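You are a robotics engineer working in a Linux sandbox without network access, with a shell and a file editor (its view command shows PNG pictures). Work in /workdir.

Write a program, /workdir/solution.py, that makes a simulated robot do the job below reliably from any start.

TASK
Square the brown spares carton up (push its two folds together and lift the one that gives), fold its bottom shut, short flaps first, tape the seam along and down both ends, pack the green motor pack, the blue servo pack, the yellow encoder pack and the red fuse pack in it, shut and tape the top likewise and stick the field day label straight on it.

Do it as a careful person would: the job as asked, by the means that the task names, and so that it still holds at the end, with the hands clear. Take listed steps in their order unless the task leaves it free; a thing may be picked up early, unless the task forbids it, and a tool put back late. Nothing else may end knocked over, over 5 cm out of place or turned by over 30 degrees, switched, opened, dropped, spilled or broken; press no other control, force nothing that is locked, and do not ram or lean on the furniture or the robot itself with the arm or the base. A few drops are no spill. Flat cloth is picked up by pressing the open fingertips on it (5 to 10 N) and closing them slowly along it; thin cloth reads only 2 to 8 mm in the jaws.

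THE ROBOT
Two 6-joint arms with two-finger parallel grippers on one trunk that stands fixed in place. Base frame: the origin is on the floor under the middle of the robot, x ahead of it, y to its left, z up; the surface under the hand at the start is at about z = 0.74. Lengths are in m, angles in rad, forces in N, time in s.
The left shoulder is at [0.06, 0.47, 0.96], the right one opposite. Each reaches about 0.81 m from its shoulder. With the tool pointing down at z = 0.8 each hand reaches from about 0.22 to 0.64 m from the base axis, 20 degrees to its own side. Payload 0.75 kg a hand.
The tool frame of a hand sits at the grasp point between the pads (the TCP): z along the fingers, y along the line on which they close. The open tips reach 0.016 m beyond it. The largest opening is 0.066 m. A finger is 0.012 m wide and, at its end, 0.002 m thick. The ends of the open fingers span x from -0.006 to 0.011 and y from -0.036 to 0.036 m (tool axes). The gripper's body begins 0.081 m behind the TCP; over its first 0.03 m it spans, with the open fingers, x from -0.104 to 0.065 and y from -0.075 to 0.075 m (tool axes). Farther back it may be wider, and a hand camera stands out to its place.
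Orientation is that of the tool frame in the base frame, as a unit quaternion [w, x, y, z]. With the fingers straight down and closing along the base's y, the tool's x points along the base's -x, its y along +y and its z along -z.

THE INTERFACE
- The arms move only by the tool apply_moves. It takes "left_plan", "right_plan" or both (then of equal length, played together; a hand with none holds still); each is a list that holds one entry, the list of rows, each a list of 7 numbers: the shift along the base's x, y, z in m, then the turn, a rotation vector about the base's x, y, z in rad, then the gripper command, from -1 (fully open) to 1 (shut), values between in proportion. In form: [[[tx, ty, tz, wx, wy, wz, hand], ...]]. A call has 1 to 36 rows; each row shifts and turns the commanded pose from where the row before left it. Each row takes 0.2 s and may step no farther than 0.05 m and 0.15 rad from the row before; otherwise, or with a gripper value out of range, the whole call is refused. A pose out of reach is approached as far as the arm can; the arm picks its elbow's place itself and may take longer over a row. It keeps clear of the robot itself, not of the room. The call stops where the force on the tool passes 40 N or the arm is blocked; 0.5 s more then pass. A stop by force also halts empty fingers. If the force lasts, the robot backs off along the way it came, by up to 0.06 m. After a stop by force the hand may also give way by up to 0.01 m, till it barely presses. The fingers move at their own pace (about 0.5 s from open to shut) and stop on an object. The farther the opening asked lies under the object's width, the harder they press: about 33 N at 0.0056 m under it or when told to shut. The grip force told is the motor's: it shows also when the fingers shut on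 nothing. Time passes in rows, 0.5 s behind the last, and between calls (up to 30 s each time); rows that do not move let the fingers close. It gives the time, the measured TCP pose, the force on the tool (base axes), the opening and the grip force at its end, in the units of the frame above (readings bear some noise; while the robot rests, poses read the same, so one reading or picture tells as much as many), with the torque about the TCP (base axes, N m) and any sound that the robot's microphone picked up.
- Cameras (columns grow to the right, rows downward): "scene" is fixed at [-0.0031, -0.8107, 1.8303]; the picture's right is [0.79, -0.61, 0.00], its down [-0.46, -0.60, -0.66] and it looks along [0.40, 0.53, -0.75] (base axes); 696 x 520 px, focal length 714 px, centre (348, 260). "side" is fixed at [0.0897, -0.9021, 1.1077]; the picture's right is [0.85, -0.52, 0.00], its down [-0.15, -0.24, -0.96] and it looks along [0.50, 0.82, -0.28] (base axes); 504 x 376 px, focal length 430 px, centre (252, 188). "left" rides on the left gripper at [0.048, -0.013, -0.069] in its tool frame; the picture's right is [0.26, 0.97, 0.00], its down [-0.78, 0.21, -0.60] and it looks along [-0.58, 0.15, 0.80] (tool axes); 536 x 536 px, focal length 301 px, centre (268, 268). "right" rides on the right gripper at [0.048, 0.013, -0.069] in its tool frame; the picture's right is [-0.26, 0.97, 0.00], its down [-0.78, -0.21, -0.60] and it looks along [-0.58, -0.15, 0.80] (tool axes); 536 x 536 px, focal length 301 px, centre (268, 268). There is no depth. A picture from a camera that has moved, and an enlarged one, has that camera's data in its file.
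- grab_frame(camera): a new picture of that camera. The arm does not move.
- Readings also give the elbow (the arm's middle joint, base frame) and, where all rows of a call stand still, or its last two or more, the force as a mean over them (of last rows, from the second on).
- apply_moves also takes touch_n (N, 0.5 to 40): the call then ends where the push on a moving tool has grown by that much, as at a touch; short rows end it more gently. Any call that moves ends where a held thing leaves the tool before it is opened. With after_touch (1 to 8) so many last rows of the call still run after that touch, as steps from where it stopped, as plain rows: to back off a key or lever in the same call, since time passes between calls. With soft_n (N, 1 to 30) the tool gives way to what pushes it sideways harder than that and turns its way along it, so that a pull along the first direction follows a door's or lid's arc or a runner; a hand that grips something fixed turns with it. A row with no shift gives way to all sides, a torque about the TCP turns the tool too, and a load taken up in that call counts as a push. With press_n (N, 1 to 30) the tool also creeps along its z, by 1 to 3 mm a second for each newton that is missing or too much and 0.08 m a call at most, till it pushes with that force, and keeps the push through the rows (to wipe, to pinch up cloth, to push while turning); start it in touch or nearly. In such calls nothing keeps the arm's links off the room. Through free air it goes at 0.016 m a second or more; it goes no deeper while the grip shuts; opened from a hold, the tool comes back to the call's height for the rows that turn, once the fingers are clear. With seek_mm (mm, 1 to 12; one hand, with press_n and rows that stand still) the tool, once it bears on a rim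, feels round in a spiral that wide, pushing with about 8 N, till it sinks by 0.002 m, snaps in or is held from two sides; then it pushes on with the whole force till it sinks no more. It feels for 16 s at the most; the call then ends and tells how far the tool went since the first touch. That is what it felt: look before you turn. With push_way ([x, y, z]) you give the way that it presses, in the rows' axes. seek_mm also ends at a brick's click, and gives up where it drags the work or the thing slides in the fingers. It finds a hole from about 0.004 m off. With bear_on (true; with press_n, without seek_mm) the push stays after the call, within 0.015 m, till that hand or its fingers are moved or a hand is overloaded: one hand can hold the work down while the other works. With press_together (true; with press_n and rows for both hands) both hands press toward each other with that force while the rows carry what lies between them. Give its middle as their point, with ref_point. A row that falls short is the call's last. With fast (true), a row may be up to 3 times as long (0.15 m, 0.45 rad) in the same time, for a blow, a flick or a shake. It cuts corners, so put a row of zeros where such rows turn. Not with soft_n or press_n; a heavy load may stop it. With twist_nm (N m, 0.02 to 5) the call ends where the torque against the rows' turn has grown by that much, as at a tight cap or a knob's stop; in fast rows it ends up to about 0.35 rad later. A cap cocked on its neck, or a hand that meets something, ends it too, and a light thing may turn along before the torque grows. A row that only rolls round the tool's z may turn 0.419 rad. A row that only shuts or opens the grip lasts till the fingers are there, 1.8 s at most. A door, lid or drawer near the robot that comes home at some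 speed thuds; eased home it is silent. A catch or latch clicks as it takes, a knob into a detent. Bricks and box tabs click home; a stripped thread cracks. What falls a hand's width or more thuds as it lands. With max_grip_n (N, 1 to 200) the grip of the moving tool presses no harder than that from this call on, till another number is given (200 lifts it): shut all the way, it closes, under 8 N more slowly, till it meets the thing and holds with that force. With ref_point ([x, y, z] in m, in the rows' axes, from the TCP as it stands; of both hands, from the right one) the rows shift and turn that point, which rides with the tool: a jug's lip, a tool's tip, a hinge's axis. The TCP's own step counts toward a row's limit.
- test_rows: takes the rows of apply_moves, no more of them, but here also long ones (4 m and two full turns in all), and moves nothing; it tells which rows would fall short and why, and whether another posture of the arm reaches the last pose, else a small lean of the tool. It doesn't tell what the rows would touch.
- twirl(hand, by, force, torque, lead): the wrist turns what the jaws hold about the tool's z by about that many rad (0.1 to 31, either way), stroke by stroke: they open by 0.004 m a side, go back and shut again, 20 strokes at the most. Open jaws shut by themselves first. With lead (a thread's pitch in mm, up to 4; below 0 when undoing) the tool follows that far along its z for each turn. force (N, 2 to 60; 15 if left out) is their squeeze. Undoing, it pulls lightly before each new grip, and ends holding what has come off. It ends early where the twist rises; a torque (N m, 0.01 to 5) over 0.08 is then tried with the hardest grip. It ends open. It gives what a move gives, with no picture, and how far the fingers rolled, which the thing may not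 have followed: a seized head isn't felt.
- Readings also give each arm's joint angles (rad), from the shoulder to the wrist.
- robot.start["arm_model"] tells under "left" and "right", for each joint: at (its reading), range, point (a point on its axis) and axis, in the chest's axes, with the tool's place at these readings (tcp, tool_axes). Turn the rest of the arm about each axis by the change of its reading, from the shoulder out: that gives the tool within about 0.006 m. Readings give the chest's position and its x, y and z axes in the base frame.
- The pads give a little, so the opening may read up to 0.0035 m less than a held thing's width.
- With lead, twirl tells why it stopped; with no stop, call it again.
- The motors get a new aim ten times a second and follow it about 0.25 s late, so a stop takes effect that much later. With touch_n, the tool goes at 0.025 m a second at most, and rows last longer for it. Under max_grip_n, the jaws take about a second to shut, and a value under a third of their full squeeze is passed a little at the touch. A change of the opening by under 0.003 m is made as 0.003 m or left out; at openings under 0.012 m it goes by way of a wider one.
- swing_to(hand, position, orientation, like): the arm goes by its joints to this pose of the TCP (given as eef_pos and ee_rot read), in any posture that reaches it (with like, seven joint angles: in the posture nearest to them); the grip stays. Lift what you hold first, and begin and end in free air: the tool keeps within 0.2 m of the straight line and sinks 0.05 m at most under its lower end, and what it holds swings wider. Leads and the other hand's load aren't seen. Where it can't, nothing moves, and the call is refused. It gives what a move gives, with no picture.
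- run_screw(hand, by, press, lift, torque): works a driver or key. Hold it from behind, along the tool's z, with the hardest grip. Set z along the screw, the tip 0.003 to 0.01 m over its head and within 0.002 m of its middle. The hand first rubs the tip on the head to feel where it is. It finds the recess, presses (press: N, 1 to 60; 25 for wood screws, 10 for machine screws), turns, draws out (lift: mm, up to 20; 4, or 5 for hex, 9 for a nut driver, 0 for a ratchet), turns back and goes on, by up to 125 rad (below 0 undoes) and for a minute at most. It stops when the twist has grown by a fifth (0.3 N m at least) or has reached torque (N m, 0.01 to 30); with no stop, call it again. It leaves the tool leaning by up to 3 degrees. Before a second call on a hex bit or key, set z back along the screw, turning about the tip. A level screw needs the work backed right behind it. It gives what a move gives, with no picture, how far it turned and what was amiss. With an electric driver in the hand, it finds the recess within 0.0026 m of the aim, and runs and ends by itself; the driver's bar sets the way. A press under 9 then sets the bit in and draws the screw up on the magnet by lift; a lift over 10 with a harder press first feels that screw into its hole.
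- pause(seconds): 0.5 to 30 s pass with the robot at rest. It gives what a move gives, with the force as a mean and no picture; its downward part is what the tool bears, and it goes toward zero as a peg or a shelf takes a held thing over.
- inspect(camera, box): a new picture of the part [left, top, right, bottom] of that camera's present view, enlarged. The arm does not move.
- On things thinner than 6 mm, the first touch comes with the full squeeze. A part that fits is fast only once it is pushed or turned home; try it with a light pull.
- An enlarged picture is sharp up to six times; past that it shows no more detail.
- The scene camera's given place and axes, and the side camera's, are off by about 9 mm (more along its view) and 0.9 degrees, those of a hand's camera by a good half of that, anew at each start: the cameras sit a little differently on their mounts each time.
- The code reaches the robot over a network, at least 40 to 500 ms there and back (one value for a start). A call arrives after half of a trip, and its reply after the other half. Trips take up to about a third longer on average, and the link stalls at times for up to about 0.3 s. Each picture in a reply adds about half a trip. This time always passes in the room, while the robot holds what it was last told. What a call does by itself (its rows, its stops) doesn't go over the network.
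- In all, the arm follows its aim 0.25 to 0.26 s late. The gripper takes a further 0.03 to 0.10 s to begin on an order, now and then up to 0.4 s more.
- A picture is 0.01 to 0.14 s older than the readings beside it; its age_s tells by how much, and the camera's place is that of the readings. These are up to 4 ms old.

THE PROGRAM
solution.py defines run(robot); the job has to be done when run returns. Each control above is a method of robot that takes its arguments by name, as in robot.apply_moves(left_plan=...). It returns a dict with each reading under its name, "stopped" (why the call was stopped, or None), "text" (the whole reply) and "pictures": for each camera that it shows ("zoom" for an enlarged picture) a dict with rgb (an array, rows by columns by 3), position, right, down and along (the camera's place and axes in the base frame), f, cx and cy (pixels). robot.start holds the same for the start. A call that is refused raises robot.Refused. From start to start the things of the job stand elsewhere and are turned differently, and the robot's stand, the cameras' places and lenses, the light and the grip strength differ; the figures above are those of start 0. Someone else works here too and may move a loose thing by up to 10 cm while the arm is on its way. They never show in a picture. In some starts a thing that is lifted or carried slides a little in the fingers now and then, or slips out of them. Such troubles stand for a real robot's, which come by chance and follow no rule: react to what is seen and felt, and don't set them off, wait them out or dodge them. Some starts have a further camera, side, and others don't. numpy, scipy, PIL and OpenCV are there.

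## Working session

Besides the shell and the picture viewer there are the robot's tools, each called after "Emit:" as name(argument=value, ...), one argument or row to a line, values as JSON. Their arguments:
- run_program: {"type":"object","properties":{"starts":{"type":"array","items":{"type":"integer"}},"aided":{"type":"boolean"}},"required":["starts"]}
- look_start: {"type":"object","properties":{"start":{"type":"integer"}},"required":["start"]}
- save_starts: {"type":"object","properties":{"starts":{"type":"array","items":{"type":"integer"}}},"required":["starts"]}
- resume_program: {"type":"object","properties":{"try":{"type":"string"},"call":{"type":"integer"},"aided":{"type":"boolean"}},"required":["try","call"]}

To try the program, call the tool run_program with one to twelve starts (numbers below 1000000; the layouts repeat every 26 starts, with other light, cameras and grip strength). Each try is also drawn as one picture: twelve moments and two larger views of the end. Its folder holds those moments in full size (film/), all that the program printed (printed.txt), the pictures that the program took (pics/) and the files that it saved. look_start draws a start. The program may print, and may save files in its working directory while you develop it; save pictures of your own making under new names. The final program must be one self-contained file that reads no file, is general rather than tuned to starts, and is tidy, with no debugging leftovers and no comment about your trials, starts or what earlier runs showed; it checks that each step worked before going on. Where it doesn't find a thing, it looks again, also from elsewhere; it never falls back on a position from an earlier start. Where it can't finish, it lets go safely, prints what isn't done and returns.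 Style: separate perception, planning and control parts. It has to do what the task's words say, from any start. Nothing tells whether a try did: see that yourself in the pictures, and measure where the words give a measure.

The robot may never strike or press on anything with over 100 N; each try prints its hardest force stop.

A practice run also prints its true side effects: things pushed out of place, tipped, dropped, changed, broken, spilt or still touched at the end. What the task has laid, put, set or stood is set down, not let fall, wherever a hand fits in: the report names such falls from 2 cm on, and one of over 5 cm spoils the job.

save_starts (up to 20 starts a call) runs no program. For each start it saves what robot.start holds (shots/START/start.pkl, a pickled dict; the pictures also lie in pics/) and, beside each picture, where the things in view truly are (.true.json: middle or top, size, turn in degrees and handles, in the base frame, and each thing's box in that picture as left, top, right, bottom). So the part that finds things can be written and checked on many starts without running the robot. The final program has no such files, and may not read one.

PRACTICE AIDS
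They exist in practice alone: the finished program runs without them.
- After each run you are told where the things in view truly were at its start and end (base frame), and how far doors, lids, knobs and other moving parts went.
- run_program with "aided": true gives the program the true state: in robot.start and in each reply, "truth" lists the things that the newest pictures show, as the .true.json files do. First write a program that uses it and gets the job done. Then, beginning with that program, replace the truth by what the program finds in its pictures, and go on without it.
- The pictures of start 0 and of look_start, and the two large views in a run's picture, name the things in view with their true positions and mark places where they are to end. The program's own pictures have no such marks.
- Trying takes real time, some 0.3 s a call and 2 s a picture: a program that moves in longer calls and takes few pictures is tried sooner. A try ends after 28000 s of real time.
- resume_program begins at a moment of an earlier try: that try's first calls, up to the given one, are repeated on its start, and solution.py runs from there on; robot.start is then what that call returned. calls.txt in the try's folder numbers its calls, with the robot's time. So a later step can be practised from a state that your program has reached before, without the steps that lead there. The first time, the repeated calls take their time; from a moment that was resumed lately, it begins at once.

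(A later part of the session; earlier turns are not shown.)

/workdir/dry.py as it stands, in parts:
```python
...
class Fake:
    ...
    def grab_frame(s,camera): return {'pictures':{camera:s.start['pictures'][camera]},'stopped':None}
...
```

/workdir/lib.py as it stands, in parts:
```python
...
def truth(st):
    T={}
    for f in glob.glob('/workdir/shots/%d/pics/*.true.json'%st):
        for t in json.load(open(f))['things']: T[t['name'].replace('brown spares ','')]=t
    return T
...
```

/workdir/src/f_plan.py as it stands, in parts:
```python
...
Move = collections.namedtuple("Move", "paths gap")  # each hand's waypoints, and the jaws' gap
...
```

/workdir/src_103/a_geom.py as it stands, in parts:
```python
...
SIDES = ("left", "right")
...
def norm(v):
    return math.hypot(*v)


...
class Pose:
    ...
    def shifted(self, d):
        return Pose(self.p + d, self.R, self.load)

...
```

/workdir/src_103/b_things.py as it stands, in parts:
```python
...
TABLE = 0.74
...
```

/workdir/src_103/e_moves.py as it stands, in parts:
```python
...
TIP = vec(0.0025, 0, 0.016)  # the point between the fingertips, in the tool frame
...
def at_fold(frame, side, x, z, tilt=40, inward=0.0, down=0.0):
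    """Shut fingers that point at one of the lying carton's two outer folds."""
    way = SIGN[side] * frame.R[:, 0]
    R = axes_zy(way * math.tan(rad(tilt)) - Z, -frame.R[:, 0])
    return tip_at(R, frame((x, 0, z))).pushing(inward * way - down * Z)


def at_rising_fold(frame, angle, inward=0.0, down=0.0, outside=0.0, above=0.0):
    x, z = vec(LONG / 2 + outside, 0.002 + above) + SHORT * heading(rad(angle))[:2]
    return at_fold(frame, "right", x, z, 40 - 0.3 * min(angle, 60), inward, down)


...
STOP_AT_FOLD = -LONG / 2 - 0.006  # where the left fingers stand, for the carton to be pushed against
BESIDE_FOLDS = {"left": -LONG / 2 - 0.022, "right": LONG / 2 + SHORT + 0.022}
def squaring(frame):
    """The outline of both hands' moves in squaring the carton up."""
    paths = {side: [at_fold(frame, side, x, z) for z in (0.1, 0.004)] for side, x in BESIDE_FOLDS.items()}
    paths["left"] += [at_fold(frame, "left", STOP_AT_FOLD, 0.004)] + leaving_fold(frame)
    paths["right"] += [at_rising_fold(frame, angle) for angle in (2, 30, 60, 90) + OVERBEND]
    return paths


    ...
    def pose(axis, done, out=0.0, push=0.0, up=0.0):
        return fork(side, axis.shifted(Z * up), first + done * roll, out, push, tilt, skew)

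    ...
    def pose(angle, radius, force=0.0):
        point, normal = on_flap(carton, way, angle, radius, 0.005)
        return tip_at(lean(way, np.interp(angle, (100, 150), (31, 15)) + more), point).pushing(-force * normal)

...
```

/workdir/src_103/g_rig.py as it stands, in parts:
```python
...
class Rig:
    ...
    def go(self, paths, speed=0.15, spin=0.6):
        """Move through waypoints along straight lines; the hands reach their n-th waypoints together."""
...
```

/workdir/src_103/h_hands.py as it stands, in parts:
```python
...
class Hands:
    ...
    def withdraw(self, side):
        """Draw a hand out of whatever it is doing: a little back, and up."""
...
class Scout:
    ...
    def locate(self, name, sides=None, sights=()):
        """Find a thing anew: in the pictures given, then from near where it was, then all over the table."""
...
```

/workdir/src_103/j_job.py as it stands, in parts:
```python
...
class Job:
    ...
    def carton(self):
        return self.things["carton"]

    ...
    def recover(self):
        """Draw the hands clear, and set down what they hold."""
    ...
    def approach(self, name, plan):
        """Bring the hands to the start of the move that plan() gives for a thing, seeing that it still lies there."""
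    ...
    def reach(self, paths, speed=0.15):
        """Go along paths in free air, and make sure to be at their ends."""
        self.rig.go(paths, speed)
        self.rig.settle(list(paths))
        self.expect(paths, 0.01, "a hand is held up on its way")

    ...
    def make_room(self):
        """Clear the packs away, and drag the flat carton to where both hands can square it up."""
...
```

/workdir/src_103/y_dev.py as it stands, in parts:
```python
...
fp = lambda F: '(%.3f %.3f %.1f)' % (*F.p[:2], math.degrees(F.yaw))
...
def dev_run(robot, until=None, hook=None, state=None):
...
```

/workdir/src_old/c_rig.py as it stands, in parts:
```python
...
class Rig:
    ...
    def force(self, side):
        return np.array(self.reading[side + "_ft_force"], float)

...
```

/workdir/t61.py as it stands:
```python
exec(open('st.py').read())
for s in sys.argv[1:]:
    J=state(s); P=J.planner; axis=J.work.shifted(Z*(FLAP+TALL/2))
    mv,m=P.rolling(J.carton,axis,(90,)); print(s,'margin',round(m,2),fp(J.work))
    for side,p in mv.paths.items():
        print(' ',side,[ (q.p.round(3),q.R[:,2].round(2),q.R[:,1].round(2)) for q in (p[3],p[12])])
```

```bash
cd /workdir && cat > exp/q8.py <<'E'
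def trial(job,tap,above,force,share,lh=0):
    rig=job.rig; job.scout.locate('carton'); job.make_room()
    def wall():
        tap.grab_frame(camera='scene'); return tap.truth['carton left wall']['now']
    def err(s):
        a=rig[s]; return (1000*frame.R.T@(a.pose.p-a.aim.p)).round().astype(int)
    def push(forces, speed):
        rig.go({"left": [at_fold(left, "left", STOP_AT_FOLD, lh, inward=force * share, down=0 if lh else 3) for force in forces.values()],
                "right": [at_rising_fold(right, rise, force, above=above) for rise, force in forces.items()]}, speed)
        return 'l%s r%s f%.0f'%(err('left'),err('right'),norm(rig['right'].force[:2]))
    job.approach("carton", lambda: Move(squaring(job.carton.frame), 0))
    frame, angle = job.carton.frame, 2
    rig.go({side: at_fold(frame, side, x, 0.015) for side, x in BESIDE_FOLDS.items()})
    rig.go({side: at_fold(frame, side, x, 0, down=2) for side, x in BESIDE_FOLDS.items()}, 0.03)
    left, right = (frame.shifted(Z * (rig[side].pose(TIP)[2] - TABLE)) for side in SIDES); z0=rig['right'].pose.p[2]
    rig.go({"left": at_fold(left, "left", BESIDE_FOLDS["left"], 0.004)})
    job.reach({"left": at_fold(left, "left", STOP_AT_FOLD, 0.004), "right": at_rising_fold(right, angle, outside=0.015, above=above)}, 0.05)
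    rig.go({"left": at_fold(left, "left", STOP_AT_FOLD, lh, down=0 if lh else 3)}, 0.03)
    h=rig['right'].pose.p[2]-z0; w0=wall()
    rig.go({"right": at_rising_fold(right, angle, 2, outside=-0.008, above=above)},0.03)
    h1=rig['right'].pose.p[2]-z0; e1=err('right')
    right=right.shifted(frame.R[:,0]*(-0.008+0.001*e1[0]))
    a=push({2.01:3,2:force},0.04); w1=wall()
    b=push({8:force},0.02); w2=wall()
    push({2:6,2.01:0},0.04)
    print('above',above,'F',force,share,lh,'h %.1f %.1f'%(1000*h,1000*h1),e1,fp(frame),'wall',w0,a,w1,b,w2,flush=True)
    for s in SIDES: job.hands.withdraw(s)
def hook(job,tap):
    for c in TRIALS:
        try: trial(job,tap,*c)
        except Trouble as e: print('trouble',e); job.recover()
    raise SystemExit
TRIALS=[(-0.004,26,0.7),(-0.002,26,0.7),(0,26,0.7),(0.002,26,0.7),(-0.006,26,0.7),(-0.001,20,0.7),(-0.003,20,0.7,0.002),(0.001,20,0.7)]
def run(robot):
    try: dev_run(robot, hook=hook, state='104_start31:146')
    except SystemExit: pass
E
./mk.sh exp/q8.py; grep -n "BOARD\|^LONG\|^FLAT" src/b_things.py | head -5
```

```text
66:LONG, SHORT, TALL, FLAP, BOARD = 0.22, 0.15, 0.102, 0.075, 0.0035
67:INSET, FLOOR = 0.004, 2 * BOARD
69:FLAT = 0.03  # the angle of the short walls as it comes
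70:END, SIDE = LONG / 2 + BOARD, SHORT / 2 + BOARD  # from the standing carton's middle to its outer faces
90:        half = LONG / 2 + BOARD * math.sin(self.angle)
```

Emit:
resume_program(
  try="104_start31",
  call=146,
  aided=true,
)

```text
start 31: the program ran to its end; ended at 707 s after 273 calls; force stops 0; side effects: none; picture: runs/106_start31/film.png
truly, at the start (base frame, m): brown spares carton middle [0.435, -0.276, 0.742], turned -90.0 degrees; green motor pack middle [0.366, -0.109, 0.76], turned -2.0 degrees; brown spares carton inside top [0.39, -0.276, 0.818], turned -90.0 degrees; blue servo pack middle [0.394, -0.002, 0.757], turned 76.0 degrees; yellow encoder pack middle [0.46, 0.115, 0.759], turned 63.0 degrees; red fuse pack middle [0.351, 0.148, 0.752], turned 47.0 degrees; field day label middle [0.635, -0.144, 0.815], turned -86.0 degrees; brown spares carton left bottom flap middle [0.35, -0.241, 0.748], turned to 0.0 degrees (shut 90.0, open 0.0); brown spares carton front bottom flap middle [0.346, -0.276, 0.742], turned to 0.0 degrees (shut 90.0, open 0.0); brown spares carton left wall middle [0.435, -0.241, 0.748], turned to 2.0 degrees (shut 90.0, open 0.0); brown spares carton back bottom flap middle [0.346, -0.426, 0.751], turned to 0.0 degrees (shut 90.0, open 0.0); brown spares carton back wall middle [0.434, -0.426, 0.751], turned to 178.0 degrees (shut 90.0, open 0.0); brown spares carton right bottom flap middle [0.35, -0.461, 0.744], turned to -0.0 degrees (shut 90.0, open 0.0); brown spares carton left top flap middle [0.52, -0.241, 0.748], turned to 0.0 degrees (shut 90.0, open 0.0); brown spares carton front top flap middle [0.523, -0.276, 0.742], turned to 0.0 degrees (shut 90.0, open 0.0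); brown spares carton right wall middle [0.434, -0.461, 0.744], turned to 2.0 degrees (shut 90.0, open 0.0)
truly, at the end (base frame, m): brown spares carton middle [0.393, -0.118, 0.742], turned -95.0 degrees; green motor pack middle [0.54, 0.346, 0.76], turned -15.0 degrees; brown spares carton inside top [0.349, -0.114, 0.818], turned -95.0 degrees; blue servo pack middle [0.4, 0.363, 0.757], turned 162.0 degrees; yellow encoder pack middle [0.478, 0.444, 0.759], turned 177.0 degrees; red fuse pack middle [0.338, 0.281, 0.752], turned 145.0 degrees; field day label middle [0.635, -0.144, 0.815], turned -86.0 degrees; brown spares carton right wall middle [0.377, -0.302, 0.744], turned to 2.0 degrees (shut 90.0, open 0.0); brown spares carton back wall middle [0.38, -0.267, 0.751], turned to 178.0 degrees (shut 90.0, open 0.0); brown spares carton right bottom flap middle [0.292, -0.295, 0.745], turned to 0.3 degrees (shut 90.0, open 0.0); brown spares carton back bottom flap middle [0.291, -0.259, 0.751], turned to -0.0 degrees (shut 90.0, open 0.0); brown spares carton left wall middle [0.396, -0.083, 0.748], turned to 2.0 degrees (shut 90.0, open 0.0); brown spares carton right top flap middle [0.461, -0.31, 0.745], turned to 0.2 degrees (shut 90.0, open 0.0); brown spares carton back top flap middle [0.468, -0.275, 0.751], turned to 0.1 degrees (shut 90.0, open 0.0); brown spares carton left top flap middle [0.481, -0.09, 0.748], turned to 0.1 degrees (shut 90.0, open 0.0); brown spares carton left bottom flap middle [0.312, -0.076, 0.748], turned to 0.3 degrees (shut 90.0, open 0.0)
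truly, parts that move: brown spares carton left bottom flap turns from 90 (shut) to 0 (open) degrees: 0 at the start, 0 to 0.3 on the way, 0.3 at the end; brown spares carton front bottom flap turns from 90 (shut) to 0 (open) degrees: 0 at the start, 0 to 0.3 on the way, 0.1 at the end; brown spares carton left wall turns from 90 (shut) to 0 (open) degrees: 2 at the start, 2 to 10.8 on the way, 2 at the end; brown spares carton back bottom flap turns from 90 (shut) to 0 (open) degrees: 0 at the start, -0.1 to 0 on the way, -0 at the end; brown spares carton back wall turns from 90 (shut) to 0 (open) degrees: 178 at the start, 169.2 to 178 on the way, 178 at the end; brown spares carton right bottom flap turns from 90 (shut) to 0 (open) degrees: -0 at the start, -0 to 0.5 on the way, 0.3 at the end; brown spares carton left top flap turns from 90 (shut) to 0 (open) degrees: 0 at the start, 0 to 0.1 on the way, 0.1 at the end; brown spares carton front top flap turns from 90 (shut) to 0 (open) degrees: 0 at the start, 0 to 0.4 on the way, 0.3 at the end
above -0.004 F 26 0.7 0 h 4.7 3.2 [-1  0  0] (0.404 -0.184 -89.9) wall 2.0 l[-8 17  1] r[-8 -9  4] f25 2.0 l[-8 19  2] r[-7 -7  5] f24 2.0
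above -0.002 F 26 0.7 0 h 4.8 5.8 [ 0 -1  0] (0.410 -0.155 -94.5) wall 2.0 l[-10  12  -1] r[ -9 -10   5] f25 3.5 l[-10  12  -1] r[-10  -7   7] f23 10.5
trouble stopped in row 1 (left hand): the arm was blocked; the commanded pose is now the measured one
above 0.002 F 26 0.7 0 h 8.8 10.4 [0 3 1] (0.420 -0.105 -99.8) wall 2.0 l[ 54 -40   9] r[-42 -15  13] f0 2.0 l[ 54 -40  10] r[-41 -20  11] f2 2.0
above -0.006 F 26 0.7 0 h 1.0 1.4 [-1 -2  0] (0.396 -0.154 -90.1) wall 2.0 l[-7 16  2] r[ -8 -10   4] f26 2.0 l[-8 17  2] r[-7 -9  5] f26 2.0
above -0.001 F 20 0.7 0 h 6.5 7.5 [0 0 1] (0.402 -0.122 -94.9) wall 2.0 l[-7 10  3] r[-7 -4  7] f19 4.8 l[-7 11  3] r[-7 -4  5] f17 10.5
above -0.003 F 20 0.7 0.002 h 5.1 5.1 [1 4 1] (0.404 -0.093 -99.2) wall 2.0 l[-6  6  1] r[-6  4  9] f20 5.3 l[-5  6  2] r[-7  0  6] f18 10.8
above 0.001 F 20 0.7 0 h 8.1 9.5 [-1  1  1] (0.407 -0.084 -101.2) wall 2.0 l[ 40 -26   8] r[-30  -9  13] f1 2.0 l[ 41 -26   9] r[-29 -12  10] f2 2.0
```

```bash
cd /workdir && grep -B4 "STOP" runs/106_start31/log.txt | sed -E "s/ +/ /g; s/\[ /[/g; s/([^0-9])0\.([0-9])/\1.\2/g" | cut -c1-330; grep -h "blocked" runs/09[5-9]*/log.txt runs/10[0-4]*/log.txt | grep STOP | cut -c1-150; sed -n '/STEP 3/,/STEP 4/p' runs/104_start44/log.txt | grep -E "carry" | sed -E "s/ apply \[[^]]*\]//; s/ +/ /g; s/\[ /[/g; s/([^0-9])0\.([0-9])/\1.\2/g" | cut -c1-170; python3 t61.py 104_start44:266; sed -n '/^def fit_shape/,/^def find_gun/p' src/d_see.py
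```

```text
255 grab_ {'camera': 'scene'} t=435.3 hook/trial/wall
256 apply [('r', 4)] t=437.4 dev_run/hook/trial |r p[.362 -.384 .763] e[-2 1 1] f[-1 -2 -2] g0
257 apply [('l', 11), ('r', 11)] t=440.5 hook/trial/push |l p[.438 .004 .757] e[7 7 1] f[3 23 -2] g0 |r p[.366 -.376 .772] e[2 8 10] f[-3 -25 -1] g0
258 grab_ {'camera': 'scene'} t=440.5 hook/trial/wall
259 apply [('l', 5), ('r', 5)] t=441.8 hook/trial/push STOP=stopped in row 1 (left hand): the arm was blocked; the commanded pose is now the measured one |l p[.438 .004 .757] e[7 7 1] f[1 0 0] g0 |r p[.366 -.377 .772] e[2 5 -6] f[0 0 0] g0 || stopped in row 1 (left hand): the arm was blocked; the commanded pose is now the measur
920 apply [('l', 17), ('r', 17)] t=1386.1 slide/g/carry STOP=stopped in row 4 (right hand): the arm was blocked (hand on something outside); the comma
277 t=468.5 g/carry/reach |l p[.458 .223 .838] e[0 0 1] f[-4 1 1] g45 |r p[.387 -.068 .838] e[-2 0 2] f[-2 -2 2] g45
278 t=469.4 carry/reach/settle |r p[.389 -.068 .835] e[1 0 -1] f[-3 -2 1] g45
279 t=471.5 stand/g/carry |l p[.453 .206 .827] e[1 5 1] f[2 11 1] g45 |r p[.399 -.047 .826] e[5 0 1] f[-7 -14 2] g45
280 t=479.6 stand/g/carry |l p[.337 -.05 .942] e[4 -3 10] f[-1 4 2] g45 |r p[.438 -.261 .932] e[-12 16 0] f[0 1 -2] g45
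281 t=480.4 stand/g/carry |l p[.334 -.058 .94 ] e[4 -2 9] f[-1 3 2] g45 |r p[.439 -.267 .933] e[-13 17 0] f[0 0 -2] g45
282 t=483.1 stand/g/carry |l p[.331 -.061 .877] e[2 -5 12] f[-2 1 3] g45 |r p[.439 -.267 .867] e[-13 17 1] f[-3 -1 1] g45
283 t=486.4 stand/g/carry |l p[.309 -.022 1.039] e[0 -1 1] f[0 0 -3] g45 |r p[.471 -.318 1.038] e[0 0 -1] f[1 0 -2] g45
104_start44:266 margin 0.9 (0.390 -0.170 30.0)
  left [(array([0.452, 0.201, 0.826]), array([-0.12, -0.93, -0.36]), array([ 0.91, -0.25,  0.34])), (array([ 0.329, -0.056,  0.932]), array([ 0.38, -0.92, -0.05]), array([ 0.3 ,  0.17, -0.94]))]
  right [(array([ 0.394, -0.046,  0.826]), array([-0.06,  0.93, -0.35]), array([-0.74,  0.2 ,  0.64])), (array([ 0.452, -0.283,  0.933]), array([-0.2 ,  0.95, -0.25]), array([0.56, 0.32, 0.77]))]
def fit_shape(sights, colour, shape, start, steps, count=6):
    """The values for which shape(values), a list of convex pieces, covers the colour best; and how well (0 to 1)."""
    sights = best_sights(sights, shape(start), count)
    values = climb(lambda v: covered(sights, shape(v), lambda s: s.evidence(colour)), start, steps)
    return values, share(sights, shape(values), lambda s: s.evidence(colour))


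# The part of the table that the arms can reach, as a frame and its half sizes.
WORK_AREA = flat_pose(0.48, -0.1, TABLE, 0), 0.28, 0.75


def seen_from_above(sights, points, image):
    """The mean of image(sight) at points over the pictures that show them, and the number of those."""
    total, count = np.zeros(points.shape[:2]), np.zeros(points.shape[:2])
    for sight in sights:
        view = sight.view
        way = view.pose.p - points
        shown = view.sample(points, view.clear) * (way[..., 2] > 0.3 * np.linalg.norm(way, axis=2))
        shown = shown * (way @ view.pose.R[:, 2] < 0)
        total += shown * view.sample(points, image(sight))
        count += shown
    return total / np.maximum(count, 1), count


def likely_places(sights, colour, size, height, count=3, step=0.004):
    """Where a rectangle of this colour may lie at a height over the table: the best (x, y, yaw)."""
    area, half_x, half_y = WORK_AREA
    points = grid(area.shifted(Z * height), half_x, half_y, step)
    mean, shown = seen_from_above(sights, points, lambda s: s.evidence(colour))
    mean = (mean * shown / (shown + 0.5)).astype(np.float32)
    near = np.minimum(*(np.hypot(points[..., 0] - 0.06, points[..., 1] - y) for y in (0.47, -0.47))) < 0.76
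    half = step * round((norm(size[:2]) / 2 + 0.015) / step)
    cells = grid(Pose(), half, half, step)
    yaws, scores = np.radians(np.arange(-90, 90, 7.5)), []
    for yaw in yaws:
        distance = Block(flat_pose(0, 0, 0, yaw), (size[0], size[1], 1)).distance(cells)
        inside, ring = distance < 0, (distance > 0.005) & (distance < 0.015)
        scores.append(cv2.filter2D(mean, -1, inside / inside.sum())
                      - 0.7 * cv2.filter2D(np.maximum(mean, 0), -1, ring / ring.sum()))
    score, turned, places = np.max(scores, 0) * near * (points[..., 0] < 0.7), np.argmax(scores, 0), []
    while len(places) < count and score.max() > 0.1:
        cell = np.unravel_index(score.argmax(), score.shape)
        places.append((*points[cell][:2], yaws[turned[cell]]))
        score[np.linalg.norm(points - points[cell], axis=2) < 0.7 * size[0]] = 0
    return places


# ======================================================================
# Perception: the things. Each finder returns None where the pictures don't show its thing.
# ======================================================================


def find_pack(sights, name, levels=(TABLE,)):
    """The pack as a block that lies at one of these levels, on whichever face; the block's x is its longer side."""
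    a, b, c = PACKS[name]
    found = []
    for level in levels:
        for place in likely_places(sights, name, (a, b), level - TABLE + c / 2, 5):
            near = best_sights(sights, [standing_on(level, (a, b, c), *place).corners()], 5)
            fits = []
            for (size, favour), spun in itertools.product((((a, b, c), 1.0), ((a, c, b), 0.92), ((b, c, a), 0.9)), range(4)):
                values, _ = fit_shape(near, name, lambda v: [standing_on(level, size, *v).corners()],
                                      place + Z * spun * math.pi / 4, (0.006, 0.006, 0.15))
                block = standing_on(level, size, *values)
                fits.append((favour * covered(near, [block.corners()], lambda s: s.evidence(name)), block))
            amount, block = max(fits, key=lambda fit: fit[0])
            quality = share(near, [block.corners()], lambda s: s.evidence(name))
            printed = share(near, [block.corners()], lambda s: s.view.clear * ramp(0.3 - s.saturation, 0.1)
                            * ramp(s.light - 0.6, 0.2) * (1 - s.colour("mat")))
            if quality > 0.3 and printed > 0.1:
                found.append((amount if len(levels) > 1 else quality, block))
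    return max(found, key=lambda fit: fit[0])[1] if found else None


def find_flat_carton(sights):
    """The flat carton. The slits between its upper flaps tell which way round it lies."""
    def fitted(start):
        return fit_shape(sights, "brown", lambda v: Sleeve.flat(*v).pieces(), start, (0.008, 0.008, 0.06), 8)

    for place in likely_places(sights, "brown", (LONG + SHORT, TALL + 2 * FLAP), 0.005, 2, 0.008):
        values, quality = fitted(place)
        if quality > 0.7:
            values = min((values, values + Z * math.pi), key=lambda v: slit_light(sights, Sleeve.flat(*v).frame))
            return Sleeve.flat(*fitted(values)[0])
    return None


def slit_light(sights, frame):
    darkest = []
    for y in (-0.09, 0.09):
        points = grid(frame * Pose((SHORT - LONG / 2, y, 0.01)), 0.012, 0.02, 0.001)
        mean, shown = seen_from_above(sights, points, lambda s: s.light)
        if shown.min() > 0:
            darkest.append(mean.mean(0).min() / np.median(mean))
    return min(darkest, default=1.0)


def find_sleeve(sights, guess):
    """The lying carton near a guess."""
    def sleeve(v):
        angle = float(np.clip(v[3], FLAT, rad(135)))
        return Sleeve(flat_pose(*v[:2], TABLE, v[2]) * Pose(-X * SHORT / 2 * math.cos(angle)), angle)

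    starts = [Sleeve(guess.frame, angle) for angle in (FLAT, rad(35), rad(88))]
    fits = [fit_shape(sights, "brown", lambda v: sleeve(v).pieces(), (*start.middle.p[:2], start.frame.yaw, start.angle),
                      (0.012, 0.012, 0.08, 0.15)) for start in starts]
    values, quality = max(fits, key=lambda fit: covered(sights, sleeve(fit[0]).pieces(), lambda s: s.evidence("brown")))
    return sleeve(values) if quality > 0.6 else None


def find_carton(sights, guess):
    """The standing carton near a guess, with the angles of the flaps that are unsure."""
    def placed(carton, free):
        """The carton where its outline fits best, with these flaps free to bend; and how well it fits."""
        def shifted(v):
            flaps = carton.flaps.copy()
            flaps[free] = np.minimum(v[3:], math.pi / 2)
            return Carton(flat_pose(*v[:2], TABLE, v[2]), carton.inverted, flaps)

        values, quality = fit_shape(sights, "brown", lambda v: shifted(v).pieces(),
                                    (*carton.frame.p[:2], carton.frame.yaw, *carton.flaps[free]),
                                    (0.012, 0.012, 0.08) + (0.15,) * len(free))
        return shifted(values), quality

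    sights, unsure = best_sights(sights, guess.pieces(), 6), list(guess.unsure)
    carton, quality = placed(guess, unsure)
    for _ in range(2 * bool(unsure)):
        for flap in unsure:
            carton = carton.bent([flap], flap_angle(sights, carton, flap, guess.flaps[flap]))
        carton, quality = placed(carton, [])
    return carton if quality > 0.6 else None


def flap_angle(sights, carton, flap, likely):
    """The angle at which a flap's edges show best, and its outline fits."""
    angles = np.radians(np.arange(-102, 91, 2))
    trials = [carton.bent([flap], angle) for angle in angles]
    flaps = [trial.blocks()[1 + flap] for trial in trials]
    rim = np.array([(0, y, 0.5) for y in np.linspace(-0.45, 0.45, 14)]
                   + [(0, y, z) for y in (-0.5, 0.5) for z in np.linspace(-0.1, 0.45, 5)])
    points, onward = (np.array([block.pose(rim * block.size + step * np.where(rim[:, 2:] == 0.5, Y, Z)) for block in flaps])
                      for step in (0, 0.002))
    body, *others = (block for k, block in enumerate(carton.blocks()) if k != 1 + flap)
    screens = [Block(body.pose.shifted(-Z * 0.01), body.size), *others]
    edges = sum(edge_strength(sight, points, onward, screens).mean(1) for sight in sights)
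    cover = np.array([covered(sights, trial.pieces(), lambda s: s.evidence("brown")) for trial in trials[::4]])
    outlines = np.interp(angles, angles[::4], cover / max(cover.max(), 1))
    return angles[np.argmax(edges + 10 * outlines - 0.03 * np.abs(angles - likely))]


def edge_strength(sight, points, onward, screens):
    """From 0.5 where an edge runs from a point onward, to -0.5 where none does; 0 where a screen hides the point."""
    view = sight.view
    pixels = view.project(points)
    across = (view.project(onward) - pixels)[..., ::-1] * (-1, 1)
    across /= np.linalg.norm(across, axis=2, keepdims=True) + 1e-9
    slopes = [cv2.remap(sight.slopes(), (pixels + off * across).astype(np.float32), None, cv2.INTER_LINEAR)
              for off in range(-2, 3)]
    shown = (view.sample(points, view.clear) > 0) & ~np.any([block.hides(view.pose.p, points) for block in screens], 0)
    return shown * (np.minimum(np.abs((slopes * across).sum(3)).max(0) / 0.15, 1) - 0.5)


def find_gun(sights):
```

```bash
cd /workdir; ls src; wc -l src/*; cat src/j_job.py
```

```text
a_geom.py
b_things.py
c_view.py
d_see.py
e_moves.py
f_plan.py
g_rig.py
h_hands.py
j_job.py
y_dev.py
   259 src/a_geom.py
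   201 src/b_things.py
   161 src/c_view.py
   431 src/d_see.py
   362 src/e_moves.py
   565 src/f_plan.py
   218 src/g_rig.py
   195 src/h_hands.py
   494 src/j_job.py
   166 src/y_dev.py
  3052 total


# ======================================================================
# Control: the job
# ======================================================================


class Job:
    """The steps of the job. Each one checks its result, and can be begun again after trouble."""

    def __init__(self, robot):
        self.troubles = (Trouble, robot.Refused)
        self.rig = Rig(robot)
        self.planner = Planner({side: self.rig[side].model for side in SIDES}, None)
        self.hands = Hands(self.rig, self.planner)
        self.eyes = Eyes(robot, self.rig)
        self.scout = Scout(self.eyes, self.hands)
        self.work = None  # the frame in which the carton is best worked on
        self.in_hand = None  # the name of what a hand holds, with its grasp
        self.gun_place = None  # the frame in which the tape gun was found
        self.peeled = None  # the way in which a hand holds the label
        self.tries = 0  # how often the present step has been begun before

    @property
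    def things(self):
        return self.planner.world.things

    @property
    def carton(self):
        return self.things["carton"]

    def steps(self):
        return [("finding the things", self.scout.survey),
                ("making room", self.make_room),
                ("squaring the carton up", self.square),
                ("standing it bottom up", self.stand),
                ("folding its bottom shut", self.fold),
                ("taping its bottom", self.tape),
                ("turning it over", self.turn_over),
                ("opening its top wide", self.spread),
                *[("packing the " + TITLES[name], functools.partial(self.pack, name)) for name in PACKS],
                ("folding its top shut", self.fold),
                ("taping its top", self.tape),
                ("sticking the label on", self.label),
                ("clearing the hands", self.finish)]

    def attempt(self, words, step):
        for self.tries in range(5):
            try:
                step()
                return True
            except self.troubles as trouble:
                print("Trouble in %s: %s." % (words, trouble))
                self.recover()
        return False

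    def recover(self):
        """Draw the hands clear, and set down what they hold."""
        actions = [functools.partial(action, side) for action in (self.hands.withdraw, self.hands.take_over) for side in SIDES]
        if self.in_hand:
            name, grasp = self.in_hand
            if self.rig[grasp.side].gap < (0.01 if name == "gun" else grasp.block.size[1] - 0.0045):
                self.scout.fallen[name] = vec(*self.rig[grasp.side].pose.p[:2], TABLE)
                self.let_go(grasp.side)
            else:
                actions.append(self.return_gun if name == "gun" else lambda: self.put(name, grasp, grasp.block))
        for action in actions:
            try:
                action()
            except self.troubles as trouble:
                print("Trouble in drawing clear: %s." % trouble)

    def let_go(self, side):
        self.hands.hold(side)
        self.in_hand = self.planner.world.lifted = None

    def approach(self, name, plan):
        """Bring the hands to the start of the move that plan() gives for a thing, seeing that it still lies there."""
        for _ in range(4):
            move, before = plan(), self.things[name]
            self.hands.begin(move)
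            if self.scout.stays(name, list(move.paths)):
                if self.things[name] is not before:
                    move = plan()
                    self.hands.begin(move)
                return move
        raise Trouble("the %s doesn't stay put" % TITLES[name])

    def reach(self, paths, speed=0.15):
        """Go along paths in free air, and make sure to be at their ends."""
        self.rig.go(paths, speed)
        self.rig.settle(list(paths))
        self.expect(paths, 0.01, "a hand is held up on its way")

    def expect(self, sides, tolerance, complaint):
        if any(self.rig[side].pose.gap(self.rig[side].aim)[0] > tolerance for side in sides):
            raise Trouble(complaint)

    def finish(self):
        for side in SIDES:
            self.hands.rest(side)

    # ---- the packs

    def take(self, name, side, stowing=False):
        grasp = self.approach(name, lambda: self.planner.grasp(name, side, self.things[name], stowing))
        self.reach(part(grasp, 1, 2))
        self.rig.go(part(grasp, 2), 0.06)
        self.expect([side], 0.008, "the hand doesn't get down to the " + TITLES[name])
        self.rig.set_jaws(side, min(grasp.block.size[:2]) - 0.008)
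        misses = np.abs(self.rig[side].gap - 0.001 - grasp.block.size[:2])
        if misses.min() > 0.006:
            self.rig.set_jaws(side, grasp.gap)
            raise Trouble("the jaws missed the " + TITLES[name])
        if misses[0] < misses[1] - 0.003:
            grasp = grasp._replace(block=Block(grasp.block.pose, grasp.block.size[[1, 0, 2]]))
        beyond = grasp.block.pose.inv()(self.rig[side].pose.p) - grasp.grip.p
        grasp = grasp._replace(grip=grasp.grip.shifted(X * beyond))
        self.hands.hold(side, Block(Pose(), grasp.block.size), grasp.grip)
        self.in_hand = name, grasp
        self.planner.world.lifted = name
        self.rig.go({side: grasp.paths[side][1::-1]}, 0.1)
        return grasp

    def lower(self, grasp, path):
        """Set a held pack down along a path, and leave it. It touches down early if it has slid in the jaws."""
        side = grasp.side
        self.hands.travel(side, path)
        self.reach({side: path[1]}, 0.1)
        self.rig.go({side: path[2].pushing(-Z)}, 0.04)
        self.expect([side], 0.024, "the pack doesn't get down to its place")
        self.rig.go({side: path[2].shifted(Z * max(self.rig[side].pose.p[2] - path[2].p[2] - 0.004, 0))})
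        self.rig.set_jaws(side, grasp.block.size[1] + 0.009)
        self.let_go(side)
        self.rig.go({side: path[1::-1]}, 0.1)

    def put(self, name, grasp, block):
        self.lower(grasp, descent(block.pose * grasp.grip))
        self.things[name] = block
        self.scout.locate(name, sights=self.scout.sights([grasp.side]))

    def hand_over(self, name, side):
        grasp = self.take(name, side)
        self.put(name, grasp, self.planner.handing_over(name, grasp))

    def park(self, traffic):
        """Move the packs that are in the way."""
        planner = self.planner
        for _ in range(12):
            names = [name for name in PACKS if planner.in_the_way(name, traffic, self.work)]
            if not names:
                return
            name, side = planner.first_to_move(names)
            if side == "right":
                self.hand_over(name, side)
            else:
                grasp = self.take(name, side)
                self.put(name, grasp, planner.parking(name, grasp, traffic))
        raise Trouble("the packs can't be got out of the way")

    def stow(self, name, shift):
        """Put a pack in its place in the carton, aiming so far off along the seam; returns the sizes of all in there."""
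        def plan():
            release = stowed(self.carton, name, sizes)[0].shifted(shift * self.carton.frame.R[:, 1])
            return Move({"right": descent(release * grasp.grip, 0.16)}, 0)

        planner = self.planner
        if not planner.can(planner.grasp, name, "right", self.things[name], True):
            self.hand_over(name, "left")
        grasp = self.take(name, "right", True)
        sizes = {other: block.size for other, block in {**planner.world.packed, name: grasp.block}.items()}
        self.lower(grasp, self.approach("carton", plan).paths["right"])
        self.things[name] = Block(stowed(self.carton, name, sizes)[1].pose, sizes[name])
        return sizes

    def pack(self, name):
        """Stow a pack, and try again if it doesn't lie where the short flaps pass it with room to spare."""
        shift = 0.0
        for _ in range(3):
            sizes = self.stow(name, shift)
            block = self.things[name] = self.scout.look_inside(name) or self.scout.locate(name)
            lying = Block(self.carton.frame.inv() * block.pose, block.size)
            astray = stowed(self.carton, name, sizes)[1].distance(block.corners()).max()
            if astray < 0.008 * self.tries:
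                del self.things[name]
                self.planner.world.packed[name] = lying
                return
            shift -= 0.6 * float(np.clip(lying.pose.p[1], -0.01, 0.01))
        raise Trouble("the %s doesn't lie in its place" % TITLES[name])

    # ---- the carton

    def make_room(self):
        """Clear the packs away, and drag the flat carton to where both hands can square it up."""
        planner = self.planner
        self.work = self.work or planner.work_place()
        for _ in range(8):
            way = planner.way(self.carton, planner.squaring_place(self.carton))
            self.park(planner.traffic(way, self.work))
            if len(way) == 1:
                return
            move = self.approach("carton", lambda: planner.drag(self.carton, way[1]))
            self.rig.go(part(move, 1, 2))
            self.rig.go(part(move, 2, -2), 0.05, 0.25)
            self.rig.go(part(move, -2))
            self.things["carton"] = way[1]
            self.scout.locate("carton")
        raise Trouble("the flat carton doesn't get to its place")

    def square(self):
        if self.scout.locate("carton").angle < rad(86):
            self.raise_walls((-0.002, -0.004, 0.001)[self.tries % 3])
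            if self.scout.locate("carton").angle < rad(86):
                raise Trouble("the carton doesn't stay square")

    def raise_walls(self, above):
        """Push the two folds together so that the right one rises, and bend the walls on past square till they stay."""
        def push(forces, speed):
            """Push with these forces at these angles; returns how far apart the fingertips then are."""
            rig.go({"left": [at_fold(left, "left", STOP_AT_FOLD, 0, inward=force / 3, down=3) for force in forces.values()],
                    "right": [at_rising_fold(right, rise, force, above=above) for rise, force in forces.items()]}, speed)
            return norm(rig["left"].pose(TIP) - rig["right"].pose(TIP))

        def rising(low, high):
            return {rise: force for rise, force in FOLD_PUSH.items() if low < rise <= high}

        rig = self.rig
        self.approach("carton", lambda: Move(squaring(self.carton.frame), 0))
        frame, angle = self.carton.frame, math.degrees(self.carton.angle if self.carton.angle > rad(20) else FLAT)
        rig.go({side: at_fold(frame, side, x, 0.015) for side, x in BESIDE_FOLDS.items()})
        rig.go({side: at_fold(frame, side, x, 0, down=2) for side, x in BESIDE_FOLDS.items()}, 0.03)
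        left, right = (frame.shifted(Z * (rig[side].pose(TIP)[2] - TABLE)) for side in SIDES)
        rig.go({"left": at_fold(left, "left", BESIDE_FOLDS["left"], 0.004)})
        self.reach({"left": at_fold(left, "left", STOP_AT_FOLD, 0.004),
                    "right": at_rising_fold(right, angle, outside=0.015, above=above)}, 0.05)
        rig.go({"left": at_fold(left, "left", STOP_AT_FOLD, 0, down=3)}, 0.03)
        span = push({angle: 3, **rising(angle, 2)}, 0.04)
        if angle < 20 and span - push(rising(2, 30), 0.02) < 0.005:
            push({2: 6, angle: 0}, 0.04)
            raise Trouble("the fold doesn't give")
        push(rising(max(angle, 30), 90) or {90: 3}, 0.045)
        rig.go({"right": at_rising_fold(right, 90, 2, 8)})
        rig.go({"left": leaving_fold(left)})
        rig.go({"right": [at_rising_fold(right, rise, 2, 8) for rise in OVERBEND]}, 0.06)
        rig.pause(8)
        rig.go({"right": [at_rising_fold(right, rise, above=0.004) for rise in OVERBEND[::-1]]
                + [at_rising_fold(right, 88, above=0.03), at_rising_fold(right, 88, above=0.08)]}, 0.06)
        self.things["carton"] = Sleeve(frame, rad(88))

    def carry(self, goal, plan):
        """Take the carton between both hands, and set it down as the goal, by the move that the plan gives for it."""
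        rig = self.rig
        move = self.approach("carton", lambda: plan(self.carton)[0])
        self.reach(part(move, 1, 2))
        rig.go(part(move, 2, 4), 0.05)
        if abs(norm(rig["left"].pose(TIP) - rig["right"].pose(TIP)) - 2 * END) > 0.015:
            raise Trouble("the hands haven't got the carton between them")
        rig.go(part(move, 4, -3), 0.06, 0.4)
        rig.go(part(move, -3, -2), 0.04)
        rig.go(part(move, -2), 0.1)
        self.things["carton"] = goal
        self.scout.locate("carton")

    def slide(self, frame):
        self.carry(self.carton.moved(frame), lambda carton: self.planner.sliding(carton, frame))

    def arrange(self, plan, slack=1.0):
        """Slide the carton back to its work place if it has strayed, or if a plan for it fails where it stands.

        A carton that isn't quite square turns a little between the hands, which the next slide makes up for.
        """
        planner, goal = self.planner, self.work
        for times in (slack, slack + 0.5, slack + 1):
            distance, angle = self.carton.frame.gap(self.work)
            if distance < 0.015 * times and angle < rad(5 * times) and planner.can(plan, self.carton):
                return
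            if planner.can(planner.sliding, self.carton, goal):
                self.slide(goal)
                goal = goal.turned(turn(Z, np.clip(wrap(self.work.yaw - self.carton.frame.yaw), -0.06, 0.06)))

    def stand(self):
        if isinstance(self.carton, Sleeve):
            axis = self.work.shifted(Z * (FLAP + TALL / 2))
            self.carry(Carton(self.work, True, (0, 0, 0, 0)), lambda sleeve: self.planner.rolling(sleeve, axis, (90,)))

    def turn_over(self):
        if self.carton.inverted:
            goal = Carton(self.work, False, (0, 0, 0, 0))
            plan = functools.partial(self.planner.rolling, goal=clamp_axis(goal), rolls=(180, -180))
            self.arrange(plan)
            self.carry(goal, plan)

    def bend(self, bending, seconds, flaps, rest):
        """Bend two flaps, and hold them for a while; returns their angles as they then rest."""
        plan = functools.partial(self.planner.on_flaps, bending)
        self.arrange(plan, 1 if self.tries else 1.7)
        move = self.approach("carton", lambda: plan(self.carton))
        self.things["carton"] = self.carton.bent(flaps, rad(rest))
        self.reach(part(move, 1, 2))
        self.rig.push(part(move, 2, -3), 0.045)
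        self.rig.pause(seconds)
        self.rig.go(part(move, -3), 0.08)
        return np.degrees(self.scout.locate("carton").flaps[flaps])

    def spread(self):
        rest = -STAY * spread_angle(self.carton)
        if self.scout.locate("carton").flaps[LONG_FLAPS].max() > rad(-30):
            if self.bend(spreading, 3, LONG_FLAPS, rest).max() > rest + 26:
                raise Trouble("a long flap doesn't stay out")

    def fold(self):
        """Fold the short flaps down, unless a long one lies over them already, and then the long ones."""
        flaps = np.degrees((self.scout.locate("carton") if self.tries else self.carton).flaps)
        if flaps[SHORT_FLAPS].min() < 60 or flaps[LONG_FLAPS].max() < 40:
            self.spread()
            if self.bend(folding_short, 10, SHORT_FLAPS, 90).min() < 60:
                raise Trouble("a short flap doesn't stay down")
        if self.bend(folding_long, 8, LONG_FLAPS, 48).min() < 28:
            raise Trouble("a long flap doesn't stay down")

    # ---- the tape

    def set_gun_right(self):
        """See that the gun lies so that it can be taken; after a fall it may not."""
        rig, planner = self.rig, self.planner
        for _ in range(6):
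            gun = self.scout.locate("gun")
            self.gun_place = self.gun_place or gun.frame
            if gun.up > 0 and planner.can(planner.gun_grasp, self.carton.moved(self.work)):
                return
            move = self.approach("gun", lambda: planner.gun_righting(self.gun_place))
            self.reach(part(move, 1, 3))
            rig.set_jaws("right", move.pinch)
            try:
                rig.go(part(move, 3, -2), 0.06, 0.3)
            finally:
                rig.set_jaws("right", move.gap)
            rig.go(part(move, -2), 0.08)
            self.things["gun"] = move.gun
        raise Trouble("the tape gun doesn't lie so that it can be taken")

    def take_gun(self):
        grasp = self.approach("gun", lambda: self.planner.gun_grasp(self.carton))
        self.reach(part(grasp, 1, 2))
        self.rig.go(part(grasp, 2), 0.05)
        self.rig.set_jaws("right", 0)
        if abs(self.rig["right"].gap - self.things["gun"].handle.size[1]) > 0.0045:
            self.rig.set_jaws("right", grasp.gap)
            raise Trouble("the jaws missed the tape gun")
        self.hold_gun(grasp)
        self.rig.go(part(grasp, 1, 2), 0.08)
        self.hold_gun(grasp._replace(grip=sagged(grasp.grip, 0.5)))

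    def hold_gun(self, grasp):
        self.hands.hold("right", Gun(Pose()), grasp.grip, GUN_WEIGHT, GUN_BALANCE)
        self.in_hand = "gun", grasp
        self.planner.world.lifted = "gun"

    def sight_gun(self):
        """See how the gun lies in the hand, which the left hand faces."""
        hand, grasp = self.rig["right"].pose, self.in_hand[1]
        gun = find_held_gun([self.eyes.read(self.eyes.view(camera)) for camera in ("left", "scene")],
                            Gun(hand * grasp.grip.inv()))
        if gun is None:
            raise Trouble("the tape gun is not to be seen in the hand")
        self.hold_gun(grasp._replace(grip=gun.frame.inv() * hand))

    def return_gun(self):
        move = self.planner.gun_return(self.gun_place, self.in_hand[1].grip)
        path = move.paths["right"]
        self.hands.travel("right", path[1:])
        self.reach({"right": path[1]})
        self.rig.go({"right": path[2]}, 0.04)
        self.things["gun"] = Gun(move.frame)
        self.let_go("right")
        self.rig.go({"right": path[2].shifted(-Z * 0.002)})
        self.rig.set_jaws("right", move.gap)
        self.rig.go({"right": path[1::-1]}, 0.1)

    def roll(self, run, speed, spin=0.6):
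        self.rig.go({"right": taping(self.carton, self.in_hand[1].grip, [run])}, speed, spin)

    def meet(self, run):
        """Press the roller on an end of the carton, and take the carton to be where the roller comes to rest."""
        arm, roller = self.rig["right"], self.in_hand[1].grip.inv()(GUN_ROLLER)
        seam = self.carton.frame.R[:, 1]
        for _ in range(3):
            self.roll(run, 0.03)
            beyond = (arm.pose(roller) - arm.aim(roller)) @ seam
            self.things["carton"] = self.carton.moved(self.carton.frame.shifted(beyond * seam))
            if abs(beyond) < 0.003:
                break

    def run_tape(self):
        """Hold the flaps shut with the left hand, and run the gun up one end, along the seam and down the other end."""
        def plan():
            return Move({"right": taping(self.carton, self.in_hand[1].grip), "left": holding_flaps(self.carton)}, MAX_GAP)

        rig = self.rig
        self.approach("carton", plan)
        self.sight_gun()
        self.hands.begin(plan())
        holding = holding_flaps(self.carton)
        rig.go({"left": holding[1]})
        rig.go({"left": holding[2]}, 0.05)
        self.things["carton"] = self.carton.bent(LONG_FLAPS, rad(70))
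        self.reach({"right": taping(self.carton, self.in_hand[1].grip, ["come"])}, 0.06)
        self.meet("meet near end")
        self.roll("climb", 0.03)
        aside = holding_aside(self.carton)
        rig.go({"left": rig["left"].aim.slack().shifted(Z * 0.03 + self.carton.frame.R[:, 1] * 0.01)}, 0.06)
        rig.set_jaws("left", 0)
        rig.go({"left": aside}, 0.06)
        self.roll("run", 0.04)
        self.roll("round", 0.02)
        rig.settle(["right"], (0.0015,))
        self.meet("meet far end")
        for run in ("cut", "cut deeper", "cut deepest"):
            self.roll(run, 0.02, 0.2)
            if "snap" in rig.heard:
                break
        self.roll("draw off", 0.02, 0.2)
        self.things["carton"] = self.carton.folded(90, 90, 90, 90)
        rig.go({"left": aside[0].shifted(Z * 0.05)}, 0.06)
        self.roll("leave", 0.12)

    def tape(self):
        if not self.in_hand:
            self.set_gun_right()
            self.arrange(self.planner.gun_grasp)
            self.take_gun()
        self.run_tape()
        self.return_gun()
        self.scout.locate("carton")
        if not all(tape_shown(self.scout.look_at_end(side), self.carton, side) for side in SIDES):
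            self.things["carton"] = self.carton.bent(LONG_FLAPS, rad(90))
            raise Trouble("the tape doesn't run all along the seam and down both ends")

    # ---- the label

    def peel(self):
        """Pinch the label's free end, and draw it off the feeder."""
        planner = self.planner
        self.scout.locate("feeder")
        goal = planner.labelling_place()
        if goal is not self.carton:
            self.slide(goal.frame)
        self.scout.locate("feeder", [planner.labelling()[0].side])
        way = self.approach("feeder", lambda: planner.labelling()[0])
        self.reach(part(way, 1, 2))
        self.reach(part(way, 2, 3), 0.04)
        self.rig.set_jaws(way.side, 0)
        self.rig.go(part(way, 3), 0.03)
        self.hands.hold(way.side, Block(Pose(-Z * 0.025), LABEL + Z * 0.05), label_grip(20, way.flip, way.skew))
        self.peeled = way

    def stick(self, way):
        """Lay the label down, and press it on with the other hand as the first one lets go."""
        def plan():
            return Move({side: laying(label_place(self.carton, side), way.flip, way.skew)}, 0)

        rig, side, other = self.rig, way.side, OTHER[way.side]
        path = self.approach("carton", plan).paths[side]
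        self.reach({side: path[1]}, 0.05)
        rig.go({side: path[2:4]}, 0.03)
        self.hands.hold(side)
        dabs = [dabbing(label_place(self.carton, side), x, way.tilt) for x in (0.031, 0.005, -0.033)]
        self.hands.travel(other, [dabs[0][0].shifted(Z * 0.05)] + sum(dabs, []), 0.03, other_stays=True)
        rig.go({other: dabs[0] + dabs[1][:2]}, 0.04)
        rig.set_jaws(side, 0.008)
        self.peeled = None
        rig.go({side: path[4:]}, 0.03)
        rig.go({other: dabs[1][2:] + dabs[2] + [dabs[2][0].shifted(Z * 0.08)]}, 0.04)

    def label(self):
        if not self.peeled and (not self.tries or self.scout.look_at_label() is None):
            self.peel()
        if self.peeled:
            self.stick(self.peeled)
        askew = self.scout.look_at_label()
        if askew is None:
            raise Trouble("the label is not on the carton")
        if askew > rad(10):
            raise Trouble("the label is not straight")


def run(robot):
    job = Job(robot)
    steps = job.steps()
    for k, (words, step) in enumerate(steps):
        if not job.attempt(words, step):
            print("Not done: " + ", ".join(words for words, _ in steps[k:]) + ".")
            return
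    print("The job is done.")
```

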